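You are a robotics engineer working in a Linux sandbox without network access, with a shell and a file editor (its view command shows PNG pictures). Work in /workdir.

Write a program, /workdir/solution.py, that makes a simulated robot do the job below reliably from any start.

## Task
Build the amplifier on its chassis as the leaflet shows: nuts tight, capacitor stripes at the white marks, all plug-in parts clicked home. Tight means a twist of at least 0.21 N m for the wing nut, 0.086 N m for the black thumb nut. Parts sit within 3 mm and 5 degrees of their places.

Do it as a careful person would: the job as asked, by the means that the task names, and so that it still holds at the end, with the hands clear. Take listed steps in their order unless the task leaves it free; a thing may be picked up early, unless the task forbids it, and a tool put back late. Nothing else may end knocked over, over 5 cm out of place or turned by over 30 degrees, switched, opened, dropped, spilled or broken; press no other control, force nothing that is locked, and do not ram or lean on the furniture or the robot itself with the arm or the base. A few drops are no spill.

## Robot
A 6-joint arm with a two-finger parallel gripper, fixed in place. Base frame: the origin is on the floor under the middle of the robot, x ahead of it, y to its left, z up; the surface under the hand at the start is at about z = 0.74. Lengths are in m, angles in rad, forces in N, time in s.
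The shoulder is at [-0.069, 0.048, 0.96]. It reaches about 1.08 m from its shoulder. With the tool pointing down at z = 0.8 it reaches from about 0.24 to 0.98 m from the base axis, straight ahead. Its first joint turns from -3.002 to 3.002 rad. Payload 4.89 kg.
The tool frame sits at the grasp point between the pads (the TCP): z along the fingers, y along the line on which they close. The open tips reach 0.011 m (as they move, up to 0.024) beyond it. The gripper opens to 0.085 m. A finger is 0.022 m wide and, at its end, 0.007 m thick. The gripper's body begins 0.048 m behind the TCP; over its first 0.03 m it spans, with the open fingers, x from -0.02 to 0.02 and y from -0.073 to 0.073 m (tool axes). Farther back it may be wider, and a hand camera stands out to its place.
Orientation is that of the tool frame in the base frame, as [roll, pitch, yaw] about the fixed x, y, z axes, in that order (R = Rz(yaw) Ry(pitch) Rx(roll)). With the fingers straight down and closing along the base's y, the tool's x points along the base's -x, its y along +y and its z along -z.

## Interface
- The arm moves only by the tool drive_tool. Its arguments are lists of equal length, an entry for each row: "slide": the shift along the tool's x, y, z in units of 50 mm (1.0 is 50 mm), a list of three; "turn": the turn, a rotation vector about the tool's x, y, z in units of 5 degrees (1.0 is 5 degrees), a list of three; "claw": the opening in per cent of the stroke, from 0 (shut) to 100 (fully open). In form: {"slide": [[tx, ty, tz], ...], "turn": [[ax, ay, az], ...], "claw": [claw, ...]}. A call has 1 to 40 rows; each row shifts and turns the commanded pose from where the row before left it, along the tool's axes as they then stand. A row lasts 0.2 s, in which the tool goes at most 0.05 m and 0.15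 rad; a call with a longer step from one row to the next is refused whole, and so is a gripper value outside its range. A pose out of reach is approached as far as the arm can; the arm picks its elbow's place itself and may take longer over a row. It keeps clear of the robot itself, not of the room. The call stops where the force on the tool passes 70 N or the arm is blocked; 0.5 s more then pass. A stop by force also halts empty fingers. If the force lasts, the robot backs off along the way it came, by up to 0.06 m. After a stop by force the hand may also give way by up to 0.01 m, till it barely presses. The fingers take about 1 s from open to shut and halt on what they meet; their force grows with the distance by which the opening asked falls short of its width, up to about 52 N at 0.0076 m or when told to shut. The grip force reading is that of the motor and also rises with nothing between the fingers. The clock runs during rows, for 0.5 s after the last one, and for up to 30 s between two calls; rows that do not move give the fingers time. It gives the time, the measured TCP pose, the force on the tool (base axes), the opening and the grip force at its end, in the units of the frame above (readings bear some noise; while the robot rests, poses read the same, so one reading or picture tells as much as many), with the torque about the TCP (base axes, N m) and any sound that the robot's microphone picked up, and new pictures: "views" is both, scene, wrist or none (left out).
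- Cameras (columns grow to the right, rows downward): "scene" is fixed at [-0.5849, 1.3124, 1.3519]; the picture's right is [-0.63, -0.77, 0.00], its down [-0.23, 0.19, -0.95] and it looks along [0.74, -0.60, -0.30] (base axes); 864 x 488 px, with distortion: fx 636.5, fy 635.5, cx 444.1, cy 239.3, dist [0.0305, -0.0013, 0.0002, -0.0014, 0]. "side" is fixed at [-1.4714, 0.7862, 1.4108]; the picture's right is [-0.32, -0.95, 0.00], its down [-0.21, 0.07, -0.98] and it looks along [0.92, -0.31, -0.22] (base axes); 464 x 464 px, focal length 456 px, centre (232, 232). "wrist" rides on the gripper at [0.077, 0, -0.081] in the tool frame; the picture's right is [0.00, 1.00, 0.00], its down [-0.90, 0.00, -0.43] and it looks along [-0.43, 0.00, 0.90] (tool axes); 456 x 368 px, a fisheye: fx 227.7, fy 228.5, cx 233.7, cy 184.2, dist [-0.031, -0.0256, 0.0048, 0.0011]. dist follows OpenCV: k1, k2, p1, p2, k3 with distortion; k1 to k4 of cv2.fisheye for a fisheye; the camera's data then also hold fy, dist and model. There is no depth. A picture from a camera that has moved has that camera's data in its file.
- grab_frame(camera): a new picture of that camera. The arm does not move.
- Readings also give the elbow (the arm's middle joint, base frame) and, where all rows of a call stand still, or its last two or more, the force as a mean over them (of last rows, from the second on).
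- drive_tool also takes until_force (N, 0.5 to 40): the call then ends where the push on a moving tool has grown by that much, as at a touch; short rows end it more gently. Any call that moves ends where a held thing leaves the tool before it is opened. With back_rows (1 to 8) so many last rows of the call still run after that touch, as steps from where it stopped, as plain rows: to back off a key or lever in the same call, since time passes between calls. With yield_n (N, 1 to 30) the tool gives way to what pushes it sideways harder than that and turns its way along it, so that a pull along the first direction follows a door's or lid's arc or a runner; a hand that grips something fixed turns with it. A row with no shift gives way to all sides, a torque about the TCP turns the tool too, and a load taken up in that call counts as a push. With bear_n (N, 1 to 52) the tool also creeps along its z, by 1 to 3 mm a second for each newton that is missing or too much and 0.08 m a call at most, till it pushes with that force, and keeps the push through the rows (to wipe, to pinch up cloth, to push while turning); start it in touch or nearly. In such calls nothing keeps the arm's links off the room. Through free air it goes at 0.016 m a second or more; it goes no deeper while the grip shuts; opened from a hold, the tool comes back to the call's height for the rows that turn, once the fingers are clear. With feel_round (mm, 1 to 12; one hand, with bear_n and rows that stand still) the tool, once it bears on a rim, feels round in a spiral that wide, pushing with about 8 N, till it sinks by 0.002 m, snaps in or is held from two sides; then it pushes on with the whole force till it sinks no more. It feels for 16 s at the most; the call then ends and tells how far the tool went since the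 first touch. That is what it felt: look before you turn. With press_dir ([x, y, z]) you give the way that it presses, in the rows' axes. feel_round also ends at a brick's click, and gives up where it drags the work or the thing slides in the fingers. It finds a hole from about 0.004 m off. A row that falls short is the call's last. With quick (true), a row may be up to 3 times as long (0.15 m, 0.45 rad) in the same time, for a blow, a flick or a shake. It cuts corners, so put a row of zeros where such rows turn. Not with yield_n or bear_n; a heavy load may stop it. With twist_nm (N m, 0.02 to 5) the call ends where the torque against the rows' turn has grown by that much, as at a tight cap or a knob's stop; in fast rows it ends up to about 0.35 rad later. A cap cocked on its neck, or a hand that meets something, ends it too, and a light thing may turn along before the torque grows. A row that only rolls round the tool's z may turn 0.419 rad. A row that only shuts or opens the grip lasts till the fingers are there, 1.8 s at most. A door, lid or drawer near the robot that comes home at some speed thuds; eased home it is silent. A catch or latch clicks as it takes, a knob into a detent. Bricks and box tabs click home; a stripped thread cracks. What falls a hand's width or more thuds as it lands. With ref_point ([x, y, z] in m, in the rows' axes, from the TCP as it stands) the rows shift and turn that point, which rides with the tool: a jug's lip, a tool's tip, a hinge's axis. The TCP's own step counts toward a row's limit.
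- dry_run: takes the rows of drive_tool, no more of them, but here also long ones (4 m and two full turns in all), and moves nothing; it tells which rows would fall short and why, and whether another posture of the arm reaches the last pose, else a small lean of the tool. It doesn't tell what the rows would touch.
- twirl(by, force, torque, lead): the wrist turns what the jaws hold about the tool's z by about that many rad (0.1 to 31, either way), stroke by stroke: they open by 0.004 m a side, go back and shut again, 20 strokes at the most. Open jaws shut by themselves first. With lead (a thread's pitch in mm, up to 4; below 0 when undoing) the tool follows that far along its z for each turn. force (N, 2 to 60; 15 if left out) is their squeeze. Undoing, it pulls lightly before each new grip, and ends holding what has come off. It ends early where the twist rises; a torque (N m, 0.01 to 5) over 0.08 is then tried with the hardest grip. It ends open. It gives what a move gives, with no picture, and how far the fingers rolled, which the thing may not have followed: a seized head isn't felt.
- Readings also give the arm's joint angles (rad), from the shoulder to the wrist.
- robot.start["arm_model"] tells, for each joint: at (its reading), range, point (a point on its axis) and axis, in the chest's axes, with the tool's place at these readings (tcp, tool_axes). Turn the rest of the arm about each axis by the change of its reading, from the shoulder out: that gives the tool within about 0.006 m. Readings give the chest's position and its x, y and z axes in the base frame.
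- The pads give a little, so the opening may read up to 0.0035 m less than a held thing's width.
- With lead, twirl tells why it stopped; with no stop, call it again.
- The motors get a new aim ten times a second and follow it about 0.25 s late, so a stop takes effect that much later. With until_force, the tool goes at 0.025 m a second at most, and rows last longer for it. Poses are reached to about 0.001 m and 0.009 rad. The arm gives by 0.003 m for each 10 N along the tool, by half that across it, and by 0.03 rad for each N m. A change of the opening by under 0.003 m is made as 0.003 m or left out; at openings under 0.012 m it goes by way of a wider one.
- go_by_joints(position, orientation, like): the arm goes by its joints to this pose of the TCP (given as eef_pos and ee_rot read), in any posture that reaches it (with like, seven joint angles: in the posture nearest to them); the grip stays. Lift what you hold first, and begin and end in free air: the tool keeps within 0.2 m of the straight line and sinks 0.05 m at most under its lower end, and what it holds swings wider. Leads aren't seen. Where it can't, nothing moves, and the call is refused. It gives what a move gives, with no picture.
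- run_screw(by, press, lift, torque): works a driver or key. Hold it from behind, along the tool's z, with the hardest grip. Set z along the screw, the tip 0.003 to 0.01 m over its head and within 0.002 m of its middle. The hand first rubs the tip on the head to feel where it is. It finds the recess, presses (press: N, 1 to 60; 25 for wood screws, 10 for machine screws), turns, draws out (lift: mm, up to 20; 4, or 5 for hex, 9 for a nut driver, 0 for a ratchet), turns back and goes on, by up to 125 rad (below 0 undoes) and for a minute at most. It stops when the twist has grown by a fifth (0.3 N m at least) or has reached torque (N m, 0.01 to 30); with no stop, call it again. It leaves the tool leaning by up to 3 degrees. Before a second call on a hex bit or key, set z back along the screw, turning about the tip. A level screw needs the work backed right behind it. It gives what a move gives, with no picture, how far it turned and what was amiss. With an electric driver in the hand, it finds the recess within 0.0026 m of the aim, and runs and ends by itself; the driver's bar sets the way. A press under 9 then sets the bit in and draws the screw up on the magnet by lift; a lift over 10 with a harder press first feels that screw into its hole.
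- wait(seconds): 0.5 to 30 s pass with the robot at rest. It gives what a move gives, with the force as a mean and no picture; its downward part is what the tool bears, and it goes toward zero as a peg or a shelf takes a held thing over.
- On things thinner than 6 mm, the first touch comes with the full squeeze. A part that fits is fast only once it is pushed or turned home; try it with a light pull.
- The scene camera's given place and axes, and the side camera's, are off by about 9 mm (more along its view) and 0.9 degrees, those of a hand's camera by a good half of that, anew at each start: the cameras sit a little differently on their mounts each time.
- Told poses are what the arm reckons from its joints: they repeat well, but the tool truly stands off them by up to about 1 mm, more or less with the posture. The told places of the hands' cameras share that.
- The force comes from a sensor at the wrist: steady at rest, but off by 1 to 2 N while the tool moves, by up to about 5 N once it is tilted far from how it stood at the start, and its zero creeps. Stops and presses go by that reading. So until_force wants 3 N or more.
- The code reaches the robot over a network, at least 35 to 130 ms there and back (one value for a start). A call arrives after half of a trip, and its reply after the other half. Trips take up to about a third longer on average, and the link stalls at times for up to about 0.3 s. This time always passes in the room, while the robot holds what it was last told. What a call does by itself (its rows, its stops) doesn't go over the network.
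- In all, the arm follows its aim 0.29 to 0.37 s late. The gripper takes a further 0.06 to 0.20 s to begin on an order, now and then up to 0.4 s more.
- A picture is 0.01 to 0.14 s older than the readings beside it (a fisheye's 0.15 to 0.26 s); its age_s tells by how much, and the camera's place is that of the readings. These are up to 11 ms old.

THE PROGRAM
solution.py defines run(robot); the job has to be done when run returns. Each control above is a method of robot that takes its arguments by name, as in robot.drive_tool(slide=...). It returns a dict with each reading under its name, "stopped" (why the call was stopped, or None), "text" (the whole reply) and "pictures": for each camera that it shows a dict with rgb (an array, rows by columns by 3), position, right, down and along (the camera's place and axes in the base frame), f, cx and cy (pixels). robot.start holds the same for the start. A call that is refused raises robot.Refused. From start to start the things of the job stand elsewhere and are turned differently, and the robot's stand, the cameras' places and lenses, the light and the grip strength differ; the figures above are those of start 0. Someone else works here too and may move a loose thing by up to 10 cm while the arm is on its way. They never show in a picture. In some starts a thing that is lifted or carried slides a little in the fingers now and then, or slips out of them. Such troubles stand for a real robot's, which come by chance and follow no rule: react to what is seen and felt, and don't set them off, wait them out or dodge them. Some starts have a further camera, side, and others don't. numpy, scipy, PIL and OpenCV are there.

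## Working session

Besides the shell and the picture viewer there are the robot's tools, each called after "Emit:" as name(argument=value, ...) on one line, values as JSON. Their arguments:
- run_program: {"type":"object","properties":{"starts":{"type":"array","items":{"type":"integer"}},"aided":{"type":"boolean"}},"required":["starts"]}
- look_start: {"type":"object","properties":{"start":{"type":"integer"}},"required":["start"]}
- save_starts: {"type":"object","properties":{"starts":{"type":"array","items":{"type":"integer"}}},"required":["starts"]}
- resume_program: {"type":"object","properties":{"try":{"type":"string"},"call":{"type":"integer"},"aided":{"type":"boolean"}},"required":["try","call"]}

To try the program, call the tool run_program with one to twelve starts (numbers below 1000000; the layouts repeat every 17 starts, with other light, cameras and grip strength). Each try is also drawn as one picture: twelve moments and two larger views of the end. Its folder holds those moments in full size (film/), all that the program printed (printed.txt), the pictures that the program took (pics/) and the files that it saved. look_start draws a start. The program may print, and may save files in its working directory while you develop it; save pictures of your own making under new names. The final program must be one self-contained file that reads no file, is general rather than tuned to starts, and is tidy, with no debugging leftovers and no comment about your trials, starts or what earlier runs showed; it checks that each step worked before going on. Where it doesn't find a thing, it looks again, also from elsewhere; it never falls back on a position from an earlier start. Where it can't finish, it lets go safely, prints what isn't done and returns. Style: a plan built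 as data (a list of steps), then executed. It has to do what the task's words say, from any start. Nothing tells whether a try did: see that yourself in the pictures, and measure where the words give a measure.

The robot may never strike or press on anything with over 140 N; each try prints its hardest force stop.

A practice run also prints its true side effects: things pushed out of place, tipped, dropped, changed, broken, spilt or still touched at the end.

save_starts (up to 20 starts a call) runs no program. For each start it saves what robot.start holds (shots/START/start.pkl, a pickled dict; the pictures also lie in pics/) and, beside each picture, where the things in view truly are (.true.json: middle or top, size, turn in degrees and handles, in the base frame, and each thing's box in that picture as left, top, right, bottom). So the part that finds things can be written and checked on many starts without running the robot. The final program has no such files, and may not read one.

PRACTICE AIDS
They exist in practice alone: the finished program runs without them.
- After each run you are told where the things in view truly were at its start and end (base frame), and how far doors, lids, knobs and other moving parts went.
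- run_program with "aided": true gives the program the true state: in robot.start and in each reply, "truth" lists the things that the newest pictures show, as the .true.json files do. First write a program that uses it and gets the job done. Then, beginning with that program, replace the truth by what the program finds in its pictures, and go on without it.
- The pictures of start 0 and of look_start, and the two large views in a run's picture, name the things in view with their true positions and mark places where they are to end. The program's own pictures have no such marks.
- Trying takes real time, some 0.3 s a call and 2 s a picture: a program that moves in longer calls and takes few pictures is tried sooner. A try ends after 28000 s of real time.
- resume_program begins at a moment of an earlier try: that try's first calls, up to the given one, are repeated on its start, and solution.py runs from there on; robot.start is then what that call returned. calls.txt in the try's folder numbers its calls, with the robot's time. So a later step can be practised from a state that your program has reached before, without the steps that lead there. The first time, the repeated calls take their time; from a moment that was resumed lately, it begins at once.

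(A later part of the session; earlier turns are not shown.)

```bash
cd /workdir; wc -l src/*.py; cat solution.py; ls runs | tail -20; cat dev/build.py; cat dev/job.py
```

```text
    89 src/p00_head.py
    49 src/p05_hand.py
   173 src/p10_solid.py
   289 src/p20_fit.py
   166 src/p30_models.py
   159 src/p40_arm.py
   300 src/p50_find.py
   334 src/p60_world.py
    66 src/p70_pilot.py
   308 src/p75_scout.py
   178 src/p80_handler.py
   243 src/p90_job.py
  2354 total
import sys; sys.path.insert(0,'/workdir/dev')
import drops
def run(robot): drops.run(robot)
042_start54
042_start55
042_start56
042_start57
043_start58
043_start59
044_start60
044_start61
045_start62
045_start63
045_start64
045_start65
045_start66
045_start67
045_start68
045_start69
045_start70
045_start71
045_start72
045_start73
import glob
parts=[open(f).read().strip('\n') for f in sorted(glob.glob('/workdir/src/p*.py'))]
open('/workdir/solution.py','w').write('\n\n\n'.join(parts)+'\n')
"""dev wrapper: logs, overlays, states for resuming"""
import lib, io, traceback, builtins
from lib import *
S=G(dict(seen={},n=0,clock=0,truth=[],fits=[],b=None,k=0,t0=time.time(),hook=None,drop=False,pdrop=0,drops={},rng=np.random.default_rng()))
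def log(*a): open('log.txt','a').write(f'{S.n} '+' '.join(str(x) for x in a)+'\n')
def r1(x,k=1): return np.round(np.array(x,float)*k,1).tolist()
class Proxy:
    def __init__(s,r): s.r=r; s.start=r.start; s.Refused=r.Refused
    def __getattr__(s,name):
        def call(**k):
            drop=name=='drive_tool' and S.drop and len(k['claw'])>=7
            if drop:
                n=len(k['claw']); i=int(S.rng.integers(0,max(1,n-5))); S.drop=False; k['claw']=(k['claw'][:i]+[min(100,S.b.handler.move.opening/STROKE*100+30)]*40)[:min(n,i+7)]
                for a in ('slide','turn'): k[a]=k[a][:len(k['claw'])]
            S.n+=1; o=getattr(s.r,name)(**k)
            if drop or 'left the tool' in (o.get('stopped') or ''): S.seen={}
            if drop: o['stopped']='TEST DROP: the held thing left the tool'
            S.clock=o.get('clock',S.clock)
            if name=='grab_frame': S.truth=o.get('truth',[]); S.pic=S.n; S.seen.update({(u['name'],*np.round(u['centre'],2)):u for u in S.truth})
            if o.get('stopped') and 'twist_nm' not in k: log('  stop:',o['stopped'][:60],r1(o['ft_force']),o['finger_gap'])
            if o.get('heard'): log('  heard:',o['heard'])
            return o
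        return call
_fit=lib.fit_pose
def fit_pose_(views,solids,pose,leeway=ON_LEVEL,around=(),*a,**k):
    if k.get('strict'): return _fit(views,solids,pose,leeway,around,*a,**k)
    P,f=_fit(views,solids,pose,leeway,around,*a,**k); S.fits.append((views,solids,pose,P,f,around)); del S.fits[:-5]; return P,f
lib.fit_pose=fit_pose_
def draw(name,views,solids,P,around):
    try: cv2.imwrite(f'o{S.n:04d}_{name.replace(" ","")}.jpg',np.hstack([overlay(v,solids,P,around,size=300,label=f'{S.n} {name}') for v in views]))
    except Exception as e: log('draw',e)
def vs_truth(t):
    c=[u for u in S.truth if length(np.array(u['centre'])-t.middle)<.025]
    if not c: return ''
    u=min(c,key=lambda u:length(np.array(u['centre'])-t.middle)); return f"| true {u['name'][-9:]} d{r1(t.middle-u['centre'],1e3)} tilt {u['tilt']}"+(f" dyaw {(heading(t.pose[:3,0])/DEG-u['yaw']+180)%360-180:.1f}" if t.kind is CAPACITOR and u['tilt']<9 else '')
def wrap(cls,name):
    def deco(f):
        old=getattr(cls,name); setattr(cls,name,lambda s,*a,**k:f(old,s,*a,**k))
    return deco
def inch(s,p): return r1(carry(inverse(S.b.scout.chassis.pose),p),1e3)
@wrap(Pilot,'travel')
def _(old,s,*a,**k):
    if s.held and S.pdrop and not S.drops.get(S.left) and S.rng.random()<S.pdrop: S.drop=True
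    armed=S.drop
    try: return old(s,*a,**k)
    finally:
        if armed and not S.drop: S.drops[S.left]=1
        S.drop=False
@wrap(Arm,'look')
def _(old,s):
    v=old(s); v.name=str(S.n); open('views.txt','a').write(f'{S.n} {v.gap}\n'); return v
@wrap(Scout,'take_stock')
def _(old,s):
    old(s); pickle.dump(s.arm.lens,open('lens.pkl','wb')); log('stock',round(time.time()-S.t0),'s level',r1(s.world.level-.74,1e3),'mount',r1(as_six(s.arm.lens.error),1e3),[(t.kind.name[:7],round(float(t.likeness),2)) for t in s.world.things])
@wrap(Scout,'examine')
def _(old,s,t):
    k,m,p0=t.kind,t.middle,t.pose; V=old(s,t)
    if t.fell: P_(open(f'ex{S.n:04d}.pkl','wb')).dump((S.b,V,t,p0,list(S.truth)))
    log(f' examine {k.name}->{t.kind.name} merit {t.merit:.2f} at',inch(s,t.middle),'moved',r1(t.middle-m,1e3),'z',r1(t.pose[2,:3]),'DOUBT'*bool(t.doubted),vs_truth(t))
    draw('ex '+t.kind.name,V,t.kind.solids,t.pose,s.world.scene(t.middle,[t])); return V
@wrap(Scout,'enter')
def _(old,s,views,kinds):
    before=list(s.world.things); t0=time.time(); old(s,views,kinds)
    if S.k: log(' enter',len(views),'views',kinds[0].name,[(round(float(t.likeness),2),inch(s,t.middle)) for t in s.world.things if t not in before],f'{time.time()-t0:.0f}s')
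@wrap(Scout,'look_round_fall')
def _(old,s):
    V=old(s); log('  FALL at',inch(s,s.fall),'truly',[(inch(s,np.array(u['centre'])),u['tilt']) for u in S.seen.values() if TRUE.get(u['name']) is PLAN[S.left].kind])
    P_(open(f"fall{S.n:04d}.pkl","wb")).dump((S.b,V,PLAN[S.left].kind,list(S.seen.values()))); return V
View.__getstate__=lambda s:{**s.__dict__,'images':{},'paints':None}
@wrap(Handler,'take')
def _(old,s,t,m,views):
    log(f' take cost {m.cost:.2f} lean {lean_of(m.source@m.hold)/DEG:.0f}/{lean_of(m.goal@m.hold)/DEG:.0f} w{m.width*1e3:.0f} tip',r1(carry(m.hold,[0,0,tip_depth(m.width)]),1e3)); old(s,t,m,views)
    V,so,P0,P,f,ar=S.fits[-1]; log('   hover',r1(t.kind.middle_at(P)-t.kind.middle_at(P0),1e3),f'{f:.2f} last {Edges(V[-1],so,P,ar).score():.2f} gap',s.arm.gap,'F',r1(s.arm.force))
@wrap(Handler,'measure_hold')
def _(old,s,v):
    S.fits.clear()
    try: return old(s,v)
    finally:
        k=s.pilot.held.kind; txt=[]
        for V,so,P0,P,f,ar in S.fits:
            R=v.tool[:3,:3].T; txt+=[r1(R@(k.middle_at(P)-k.middle_at(P0)),1e3),r1(R@as_six(P@inverse(P0))[3:],1/DEG),f'{f:.2f}']
        if S.fits: draw('hold '+k.name,V,so,S.fits[0][3],ar); log('  hold',*txt,vs_truth(Thing(k,S.fits[0][3])))
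@wrap(Builder,'line_up')
def _(old,s,step,base,seat):
    try:
        S.goal=g=old(s,step,base,seat); e=inverse(g)@s.handler.held_pose; log('  lined up: off',r1((step.kind.middle_at(s.handler.held_pose)-step.kind.middle_at(g))@base.pose[:3,:3],1e3)[:2],r1(as_six(e)[3:],1e3)); return g
    finally:
        V,so,P0,P,f,ar=S.fits[-1] if S.fits else [None]*6
        if so is base.kind.solids: log('  base',r1((place_of(P@seat)-place_of(P0@seat))@P[:3,:3],1e3),f'{f:.2f}'); draw('base',V,so,P,ar)
@wrap(Handler,'sink')
def _(old,s,depth,limit,step):
    L=[]; go=s.pilot.go; z0=s.arm.pose[2,3]
    def go_(*a,**k):
        go(*a,**k); h=(s.held_pose[2,3]-S.goal[2,3]) if s.pilot.held and limit!=2 else s.arm.pose[2,3]-z0
        L.append(f'{h*1e3:.1f}:{s.push:.0f}'+('*' if s.snapped else ''))
    s.pilot.go=go_
    try: old(s,depth,limit,step)
    finally: del s.pilot.go; log('  sink',' '.join(L[-14:]),'F',r1(s.arm.force))
@wrap(Handler,'feel_round')
def _(old,s,f):
    p=s.held_pose; old(s,f); log('  FEEL',r1((place_of(s.held_pose)-place_of(p))@S.b.scout.chassis.pose[:3,:3],1e3),f'h {(s.held_pose[2,3]-S.goal[2,3])*1e3:.1f} push {s.push:.0f}','snap'*s.snapped)
@wrap(Handler,'press')
def _(old,s,*a):
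    log('  PRESS'); r=old(s,*a); log('  pressed',r); return r
@wrap(Builder,'stroke')
def _(old,s,*a):
    r=old(s,*a); log('  span',r1(r[1:],1/DEG)); return r
@wrap(Builder,'tighten')
def _(old,s,*a):
    T=[]; st=s.arm.steady_twist; s.arm.steady_twist=lambda:(T.append(st()),T[-1])[1]; r=None
    L=[]; fo=s.arm.follow
    def fo_(p,**k):
        ok=fo(p,**k)
        if p and k.get('loaded'): L.append(f"{'Q' if 'twist_nm' in k else ''}{s.arm.twist:.2f}{'' if ok else '!' if 'torque' in s.arm.stopped else '?'}")
        return ok
    s.arm.follow=fo_
    try: r=old(s,*a); return r
    finally: del s.arm.steady_twist,s.arm.follow; log('  strokes',len(L),' '.join(L[-24:]),'F',r1(s.arm.force)); log('  turned',r and (round(r[0],1),r[1]),'twists',np.round(T,2).tolist()[-16:],len(T),'gap',s.arm.gap)
class P_(pickle.Pickler):
    def persistent_id(s,o):
        if isinstance(o,Kind): return o.name
        if isinstance(o,Proxy) or (callable(o) and getattr(o,'__name__','')=='take_'): return 'robot'
def dump(b):
    P_(open(f'st{S.n:04d}.pkl','wb')).dump((b,S.n,S.k,S.left))
@wrap(Builder,'do')
def _(old,s,step):
    S.k+=1; S.left=PLAN.index(step); dump(s); log(f'== {step.name} clock {S.clock:.0f} real {time.time()-S.t0:.0f}'); return old(s,step)
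def print_(*a):
    t=' '.join(map(str,a))
    if not t.startswith('Done'): log('!!',t); builtins.print(S.n,t.replace('Setback: ','')[:80])
lib.print=print_
def run(robot,state=None,upto=None):
    proxy=Proxy(robot); left=list(PLAN)
    try:
        if state:
            class U(pickle.Unpickler):
                def persistent_load(s,i): return proxy if i=='robot' else KINDS[i]
            b,S.n,S.k,first=U(open(state,'rb')).load(); S.b=b; left=left[first:upto]; ok=True; b.scout.__dict__.setdefault('records',[])
        else: S.b=b=Builder(proxy,PLAN); ok=b.attempt(b.scout.take_stock,times=2); left=left[:upto]
        if S.hook: S.hook(b)
        while ok and left and b.attempt(b.do,left[0]): left.pop(0)
        if not left and upto: S.left=upto; dump(b); return
        b.leave(); print_('left:',len(left),left[0].name if left else '','real',round(time.time()-S.t0))
        if not left:
            v=b.pilot.look_from(b.scout.within_reach(camera_at(carry(b.scout.chassis.pose,(0,-.07,.25)),heading(b.scout.chassis.pose[:3,1])))); cv2.imwrite('final.png',v.raw[...,::-1])
    except Exception: print_('CRASH'); builtins.print(traceback.format_exc()[-700:]); log(traceback.format_exc())
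```

```bash
cd /workdir; cat src/p00_head.py src/p05_hand.py src/p10_solid.py
```

```text
"""Builds the stereo amplifier on its chassis, in the order of its leaflet.

Every part has a small solid model. The models are fitted to the hand camera's pictures to find
the parts, and they serve to plan grips and ways that are free. The job is the list PLAN.
"""
import itertools
import math
from dataclasses import dataclass
from functools import partial

import cv2
import numpy as np
from scipy.spatial.transform import Rotation

MM = 0.001
DEG = math.pi / 180
X, Y, Z = np.eye(3)
BENCH_HEIGHT = 0.74
HIGH = 1.06


class Setback(Exception):
    """Something went otherwise than planned. Another attempt may mend it."""


class Impasse(Exception):
    """Something went wrong that another attempt would only make worse."""


# ---------------------------------------------------------------- poses (4 x 4 matrices)

def shift(x=0.0, y=0.0, z=0.0):
    pose = np.eye(4)
    pose[:3, 3] = x, y, z
    return pose


def turn(vector):
    pose = np.eye(4)
    pose[:3, :3] = Rotation.from_rotvec(vector).as_matrix()
    return pose


def nudge(six):
    """The pose for a shift (three numbers) and a rotation vector (three more)."""
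    return shift(*six[:3]) @ turn(six[3:])


def as_six(pose):
    return np.r_[pose[:3, 3], Rotation.from_matrix(pose[:3, :3]).as_rotvec()]


def inverse(pose):
    back = np.eye(4)
    back[:3, :3] = pose[:3, :3].T
    back[:3, 3] = -pose[:3, 3] @ pose[:3, :3]
    return back


def carry(pose, points):
    return np.asarray(points) @ pose[:3, :3].T + pose[:3, 3]


def place_of(pose):
    return pose[:3, 3]


def turned_about(pose, point, vector):
    return shift(*point) @ turn(vector) @ shift(*-np.asarray(point)) @ pose


def heading(vector):
    return math.atan2(vector[1], vector[0])


def length(vector):
    return float(np.linalg.norm(vector))


def lengths(vectors):
    return np.sqrt(np.einsum('...k,...k->...', vectors, vectors))


def unit(vectors):
    return vectors / np.maximum(lengths(vectors), 1e-12)[..., None]


def wrapped(angle):
    return (angle + math.pi) % math.tau - math.pi
# ---------------------------------------------------------------- the gripper's shape

STROKE = 0.085
FINGER_LINK = 0.05715
CAMERA_IN_TOOL = shift(0.0774, 0.0, -0.0814) @ turn(-25.5 * DEG * Y) @ turn(90 * DEG * Z)


def link_angle(gap):
    return math.asin(gap / 2 / FINGER_LINK - 0.096)


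def tip_depth(gap):
    """How far the finger tips reach beyond the TCP at this opening."""
    return 0.011 + FINGER_LINK * (math.cos(link_angle(gap)) - math.cos(link_angle(STROKE)))


def finger_solids(gap):
    tip, half = tip_depth(gap) / MM, gap / 2 / MM
    return [Solid('hand', size, span, (0, side * (half + size[1] / 2)))
            for side in (-1, 1)
            for size, span in (((22, 7.5), (tip - 38, tip)), ((16, 13), (tip - 38, tip - 14)),
                               ((28, 32), (tip - 80, tip - 40)))]


def finger_points(gap):
    """Points on both fingers' skin, and the room that each of them wants."""
    tip, half = tip_depth(gap) / MM, gap / 2 / MM
    points = []
    for back, wide, thick, room, count in (
            (0, 11, 7.5, 0.4, 7), (2, 11, 7.5, 0.4, 3), (4, 11, 7.5, 0.4, 3), (6, 11, 8, 0.4, 3),
            (9, 11, 9, 0.6, 5), (14, 11, 13, 0.8, 5), (22, 11, 13, 1, 3), (30, 11, 14, 1, 3),
            (40, 14, 31, 1, 5), (52, 19, 33, 3, 3), (68, 19, 36, 3, 3)):
        points += [(x * wide, side * (half + y * thick), tip - back, room)
                   for x in np.linspace(-1, 1, count) for side in (-1, 1)
                   for y in ((0, 0.33, 0.67, 1) if back in (0, 40) else (0, 1))]
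    return np.array(points) * MM


# Balls (x, y, z, radius) that hold the gripper's body and the camera, with room to spare.
HAND_BALLS = np.array([(0, y, -68, 25) for y in (-45, -22, 0, 22, 45)]
                      + [(0, 0, z, 44) for z in (-105, -135, -165, -195)]
                      + [(84, 0, -92, 25), (58, 0, -106, 20), (-30, 0, -95, 26)]) * MM


def finger_balls(gap):
    """Balls that hold the fingers on their way through the air."""
    tip, half = tip_depth(gap) / MM, gap / 2 / MM
    return np.array([(0, side * (half + out), tip - back, radius) for side in (-1, 1) for back, out, radius
                     in ((4, 4, 16), (22, 7, 18), (48, 16, 27), (72, 18, 29))]) * MM
# ---------------------------------------------------------------- solid models

# Colour under neutral light, and how far highlights may stray from it.
PAINTS = {
    'bench': ((182, 156, 118), 8), 'hand': ((40, 37, 33), 15), 'wood': ((140, 108, 72), 7),
    'chassis': ((96, 105, 111), 14), 'brass': ((110, 92, 42), 20), 'steel': ((148, 146, 140), 42),
    'black': ((48, 45, 41), 13), 'white': ((196, 190, 176), 22), 'grey': ((118, 114, 108), 20),
    'green': ((45, 96, 57), 11), 'blue': ((55, 82, 136), 26), 'navy': ((54, 51, 53), 17),
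    'red': ((122, 48, 41), 19), 'yellow': ((192, 156, 55), 22), 'orange': ((165, 88, 40), 18),
    'fins': ((126, 124, 118), 36), 'gold': ((160, 130, 55), 12), 'paper': ((205, 200, 192), 15),
}
PAINT_NAMES = list(PAINTS)
COLOURS = np.array([colour for colour, _ in PAINTS.values()], float)
GLOSS = np.array([gloss for _, gloss in PAINTS.values()], float)
BENCH, HAND, WOOD, BLACK = (PAINT_NAMES.index(name) for name in ('bench', 'hand', 'wood', 'black'))


class Circle:
    def __init__(self, radius):
        self.radius = radius
        self.corners = radius * np.array([[math.cos(a), math.sin(a)]
                                          for a in np.arange(12) * math.tau / 12])

    def crossing(self, start, ways):
        """Where rays enter and leave, with the normal and the number of the side at the entry."""
        a, b = np.maximum((ways ** 2).sum(1), 1e-12), ways @ start
        square = b * b - a * (start @ start - self.radius ** 2)
        root = np.sqrt(np.maximum(square, 0))
        enter = np.where(square > 0, (-b - root) / a, 1e3)
        leave = np.where(square > 0, (-b + root) / a, -1e3)
        normal = (start + ways * enter[:, None]) / self.radius
        return enter, leave, normal, np.zeros(len(ways), int)

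    def rim(self, spacing):
        count = max(8, int(math.tau * self.radius / spacing))
        angles = (np.arange(count) + 0.5) * math.tau / count
        out = np.c_[np.cos(angles), np.sin(angles)]
        return self.radius * out, out @ [[0, 1], [-1, 0]]

    def uprights(self, eye):
        spread = math.acos(min(1.0, self.radius / max(length(eye), 1e-9)))
        angles = heading(eye) + np.array([-spread, spread])
        return self.radius * np.c_[np.cos(angles), np.sin(angles)]

    def distance(self, points):
        return np.hypot(points[:, 0], points[:, 1]) - self.radius


class Polygon:
    """Convex, with its corners counter-clockwise."""

    def __init__(self, corners):
        self.corners = np.array(corners, float)
        self.sides = np.roll(self.corners, -1, 0) - self.corners
        self.normals = unit(self.sides) @ [[0, -1], [1, 0]]
        self.offsets = (self.normals * self.corners).sum(1)

    def crossing(self, start, ways):
        slope = ways @ self.normals.T
        t = (self.offsets - self.normals @ start) / np.where(np.abs(slope) < 1e-9, 1e-9, slope)
        entries = np.where(slope <= -1e-9, t, -1e3)
        side = entries.argmax(1)
        return entries.max(1), np.where(slope > -1e-9, t, 1e3).min(1), self.normals[side], side

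    def rim(self, spacing):
        points, ways = [], []
        for corner, side in zip(self.corners, self.sides):
            count = max(1, int(length(side) / spacing))
            points.append(corner + np.outer((np.arange(count) + 0.5) / count, side))
            ways.append(np.tile(unit(side), (count, 1)))
        return np.vstack(points), np.vstack(ways)

    def uprights(self, eye):
        return self.corners

    def distance(self, points):
        return (self.normals @ points.T - self.offsets[:, None]).max(0)


def outline(size):
    """From millimetres: a diameter, a rectangle's two sides, or a list of corners."""
    if np.ndim(size) == 0:
        return Circle(size * MM / 2)
    if np.ndim(size) == 1:
        return Polygon(np.array([[-1, -1], [1, -1], [1, 1], [-1, 1]]) * size * MM / 2)
    return Polygon(np.array(size) * MM)


class Solid:
    """An outline drawn out along one axis from span[0] to span[1] (mm), perhaps with a bore."""

    def __init__(self, paint, size, span, at=(0, 0), bore=None, axis=2, sharp=True):
        self.paint = PAINT_NAMES.index(paint)
        self.outline = outline(size)
        self.bore = None if bore is None else outline(bore)
        self.low, self.high = span[0] * MM, span[1] * MM
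        self.axes = np.roll(np.eye(3), 2 - axis, 0)
        self.origin = np.array([at[0], at[1], 0]) * MM
        self.sharp = sharp
        self.corners = self.outward(self.drawn_out(self.outline.corners, (self.low, self.high)))
        self.middle = (self.corners.min(0) + self.corners.max(0)) / 2
        self.radius = lengths(self.corners - self.middle).max() * 1.04

    @staticmethod
    def drawn_out(points, heights):
        return np.vstack([np.c_[points, np.full(len(points), h)] for h in heights])

    def inward(self, points):
        return points @ self.axes.T - self.origin

    def outward(self, points):
        return (points + self.origin) @ self.axes

    def cast(self, eye, ways):
        """For each ray: the depth of its hit (inf for none), the normal and the face's number."""
        start, ways = self.inward(eye), ways @ self.axes.T
        rise = np.where(np.abs(ways[:, 2]) < 1e-9, 1e-9, ways[:, 2])
        ends = np.array([(self.low - start[2]) / rise, (self.high - start[2]) / rise])
        enter, leave, normal, side = self.outline.crossing(start[:2], ways[:, :2])
        on_end = ends.min(0) > enter
        depth, leave = np.maximum(enter, ends.min(0)), np.minimum(leave, ends.max(0))
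        normal = np.where(on_end[:, None], np.outer(-np.sign(rise), Z), np.c_[normal, 0 * rise])
        face = np.where(on_end, 0, 2 + side)
        if self.bore is not None:
            first, last, _, _ = self.bore.crossing(start[:2], ways[:, :2])
            inside = (first <= depth) & (depth < last)
            depth, face = np.where(inside, last, depth), np.where(inside, 1, face)
            normal[inside] = 0
        return np.where((depth < leave) & (depth > 0), depth, np.inf), normal @ self.axes, face

    def edges(self, eye, spacing):
        """Points on the edges that may show from the eye, and the edges' directions."""
        points, ways = [], []
        for shape in filter(None, (self.outline, self.bore)):
            rim, along = shape.rim(spacing)
            points.append(self.drawn_out(rim, (self.low, self.high)))
            ways.append(self.drawn_out(along, (0, 0)))
        count = int((self.high - self.low) / spacing)
        if count:
            heights = self.low + (np.arange(count) + 0.5) / count * (self.high - self.low)
            points.append(self.drawn_out(self.outline.uprights(self.inward(eye)[:2]), heights))
            ways.append(np.tile(Z, (len(points[-1]), 1)))
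        return self.outward(np.vstack(points)), np.vstack(ways) @ self.axes

    def distance(self, points):
        local = self.inward(points)
        across = self.outline.distance(local[:, :2])
        if self.bore is not None:
            across = np.maximum(across, -self.bore.distance(local[:, :2]))
        along = np.maximum(self.low - local[:, 2], local[:, 2] - self.high)
        return (np.hypot(np.maximum(across, 0), np.maximum(along, 0))
                + np.minimum(np.maximum(across, along), 0))


def trace(scene, eye, ways):
    """Casts rays into a list of (solids, pose): depth, paint, face number and normal of each."""
    depth = np.full(len(ways), np.inf)
    paint, face = np.full(len(ways), BENCH), np.zeros(len(ways), int)
    normal = np.tile(Z, (len(ways), 1))
    number = 0
    for solids, pose in scene:
        start, local = carry(inverse(pose), eye), ways @ pose[:3, :3]
        for solid in solids:
            number += 16
            towards = solid.middle - start
            near = np.flatnonzero((local @ towards) ** 2 > towards @ towards - solid.radius ** 2)
            if len(near):
                t, out, side = solid.cast(start, local[near])
                first = t < depth[near] - 1e-6
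                hit = near[first]
                depth[hit], paint[hit], face[hit] = t[first], solid.paint, number + side[first]
                normal[hit] = out[first] @ pose[:3, :3].T
    return depth, paint, face, normal
```

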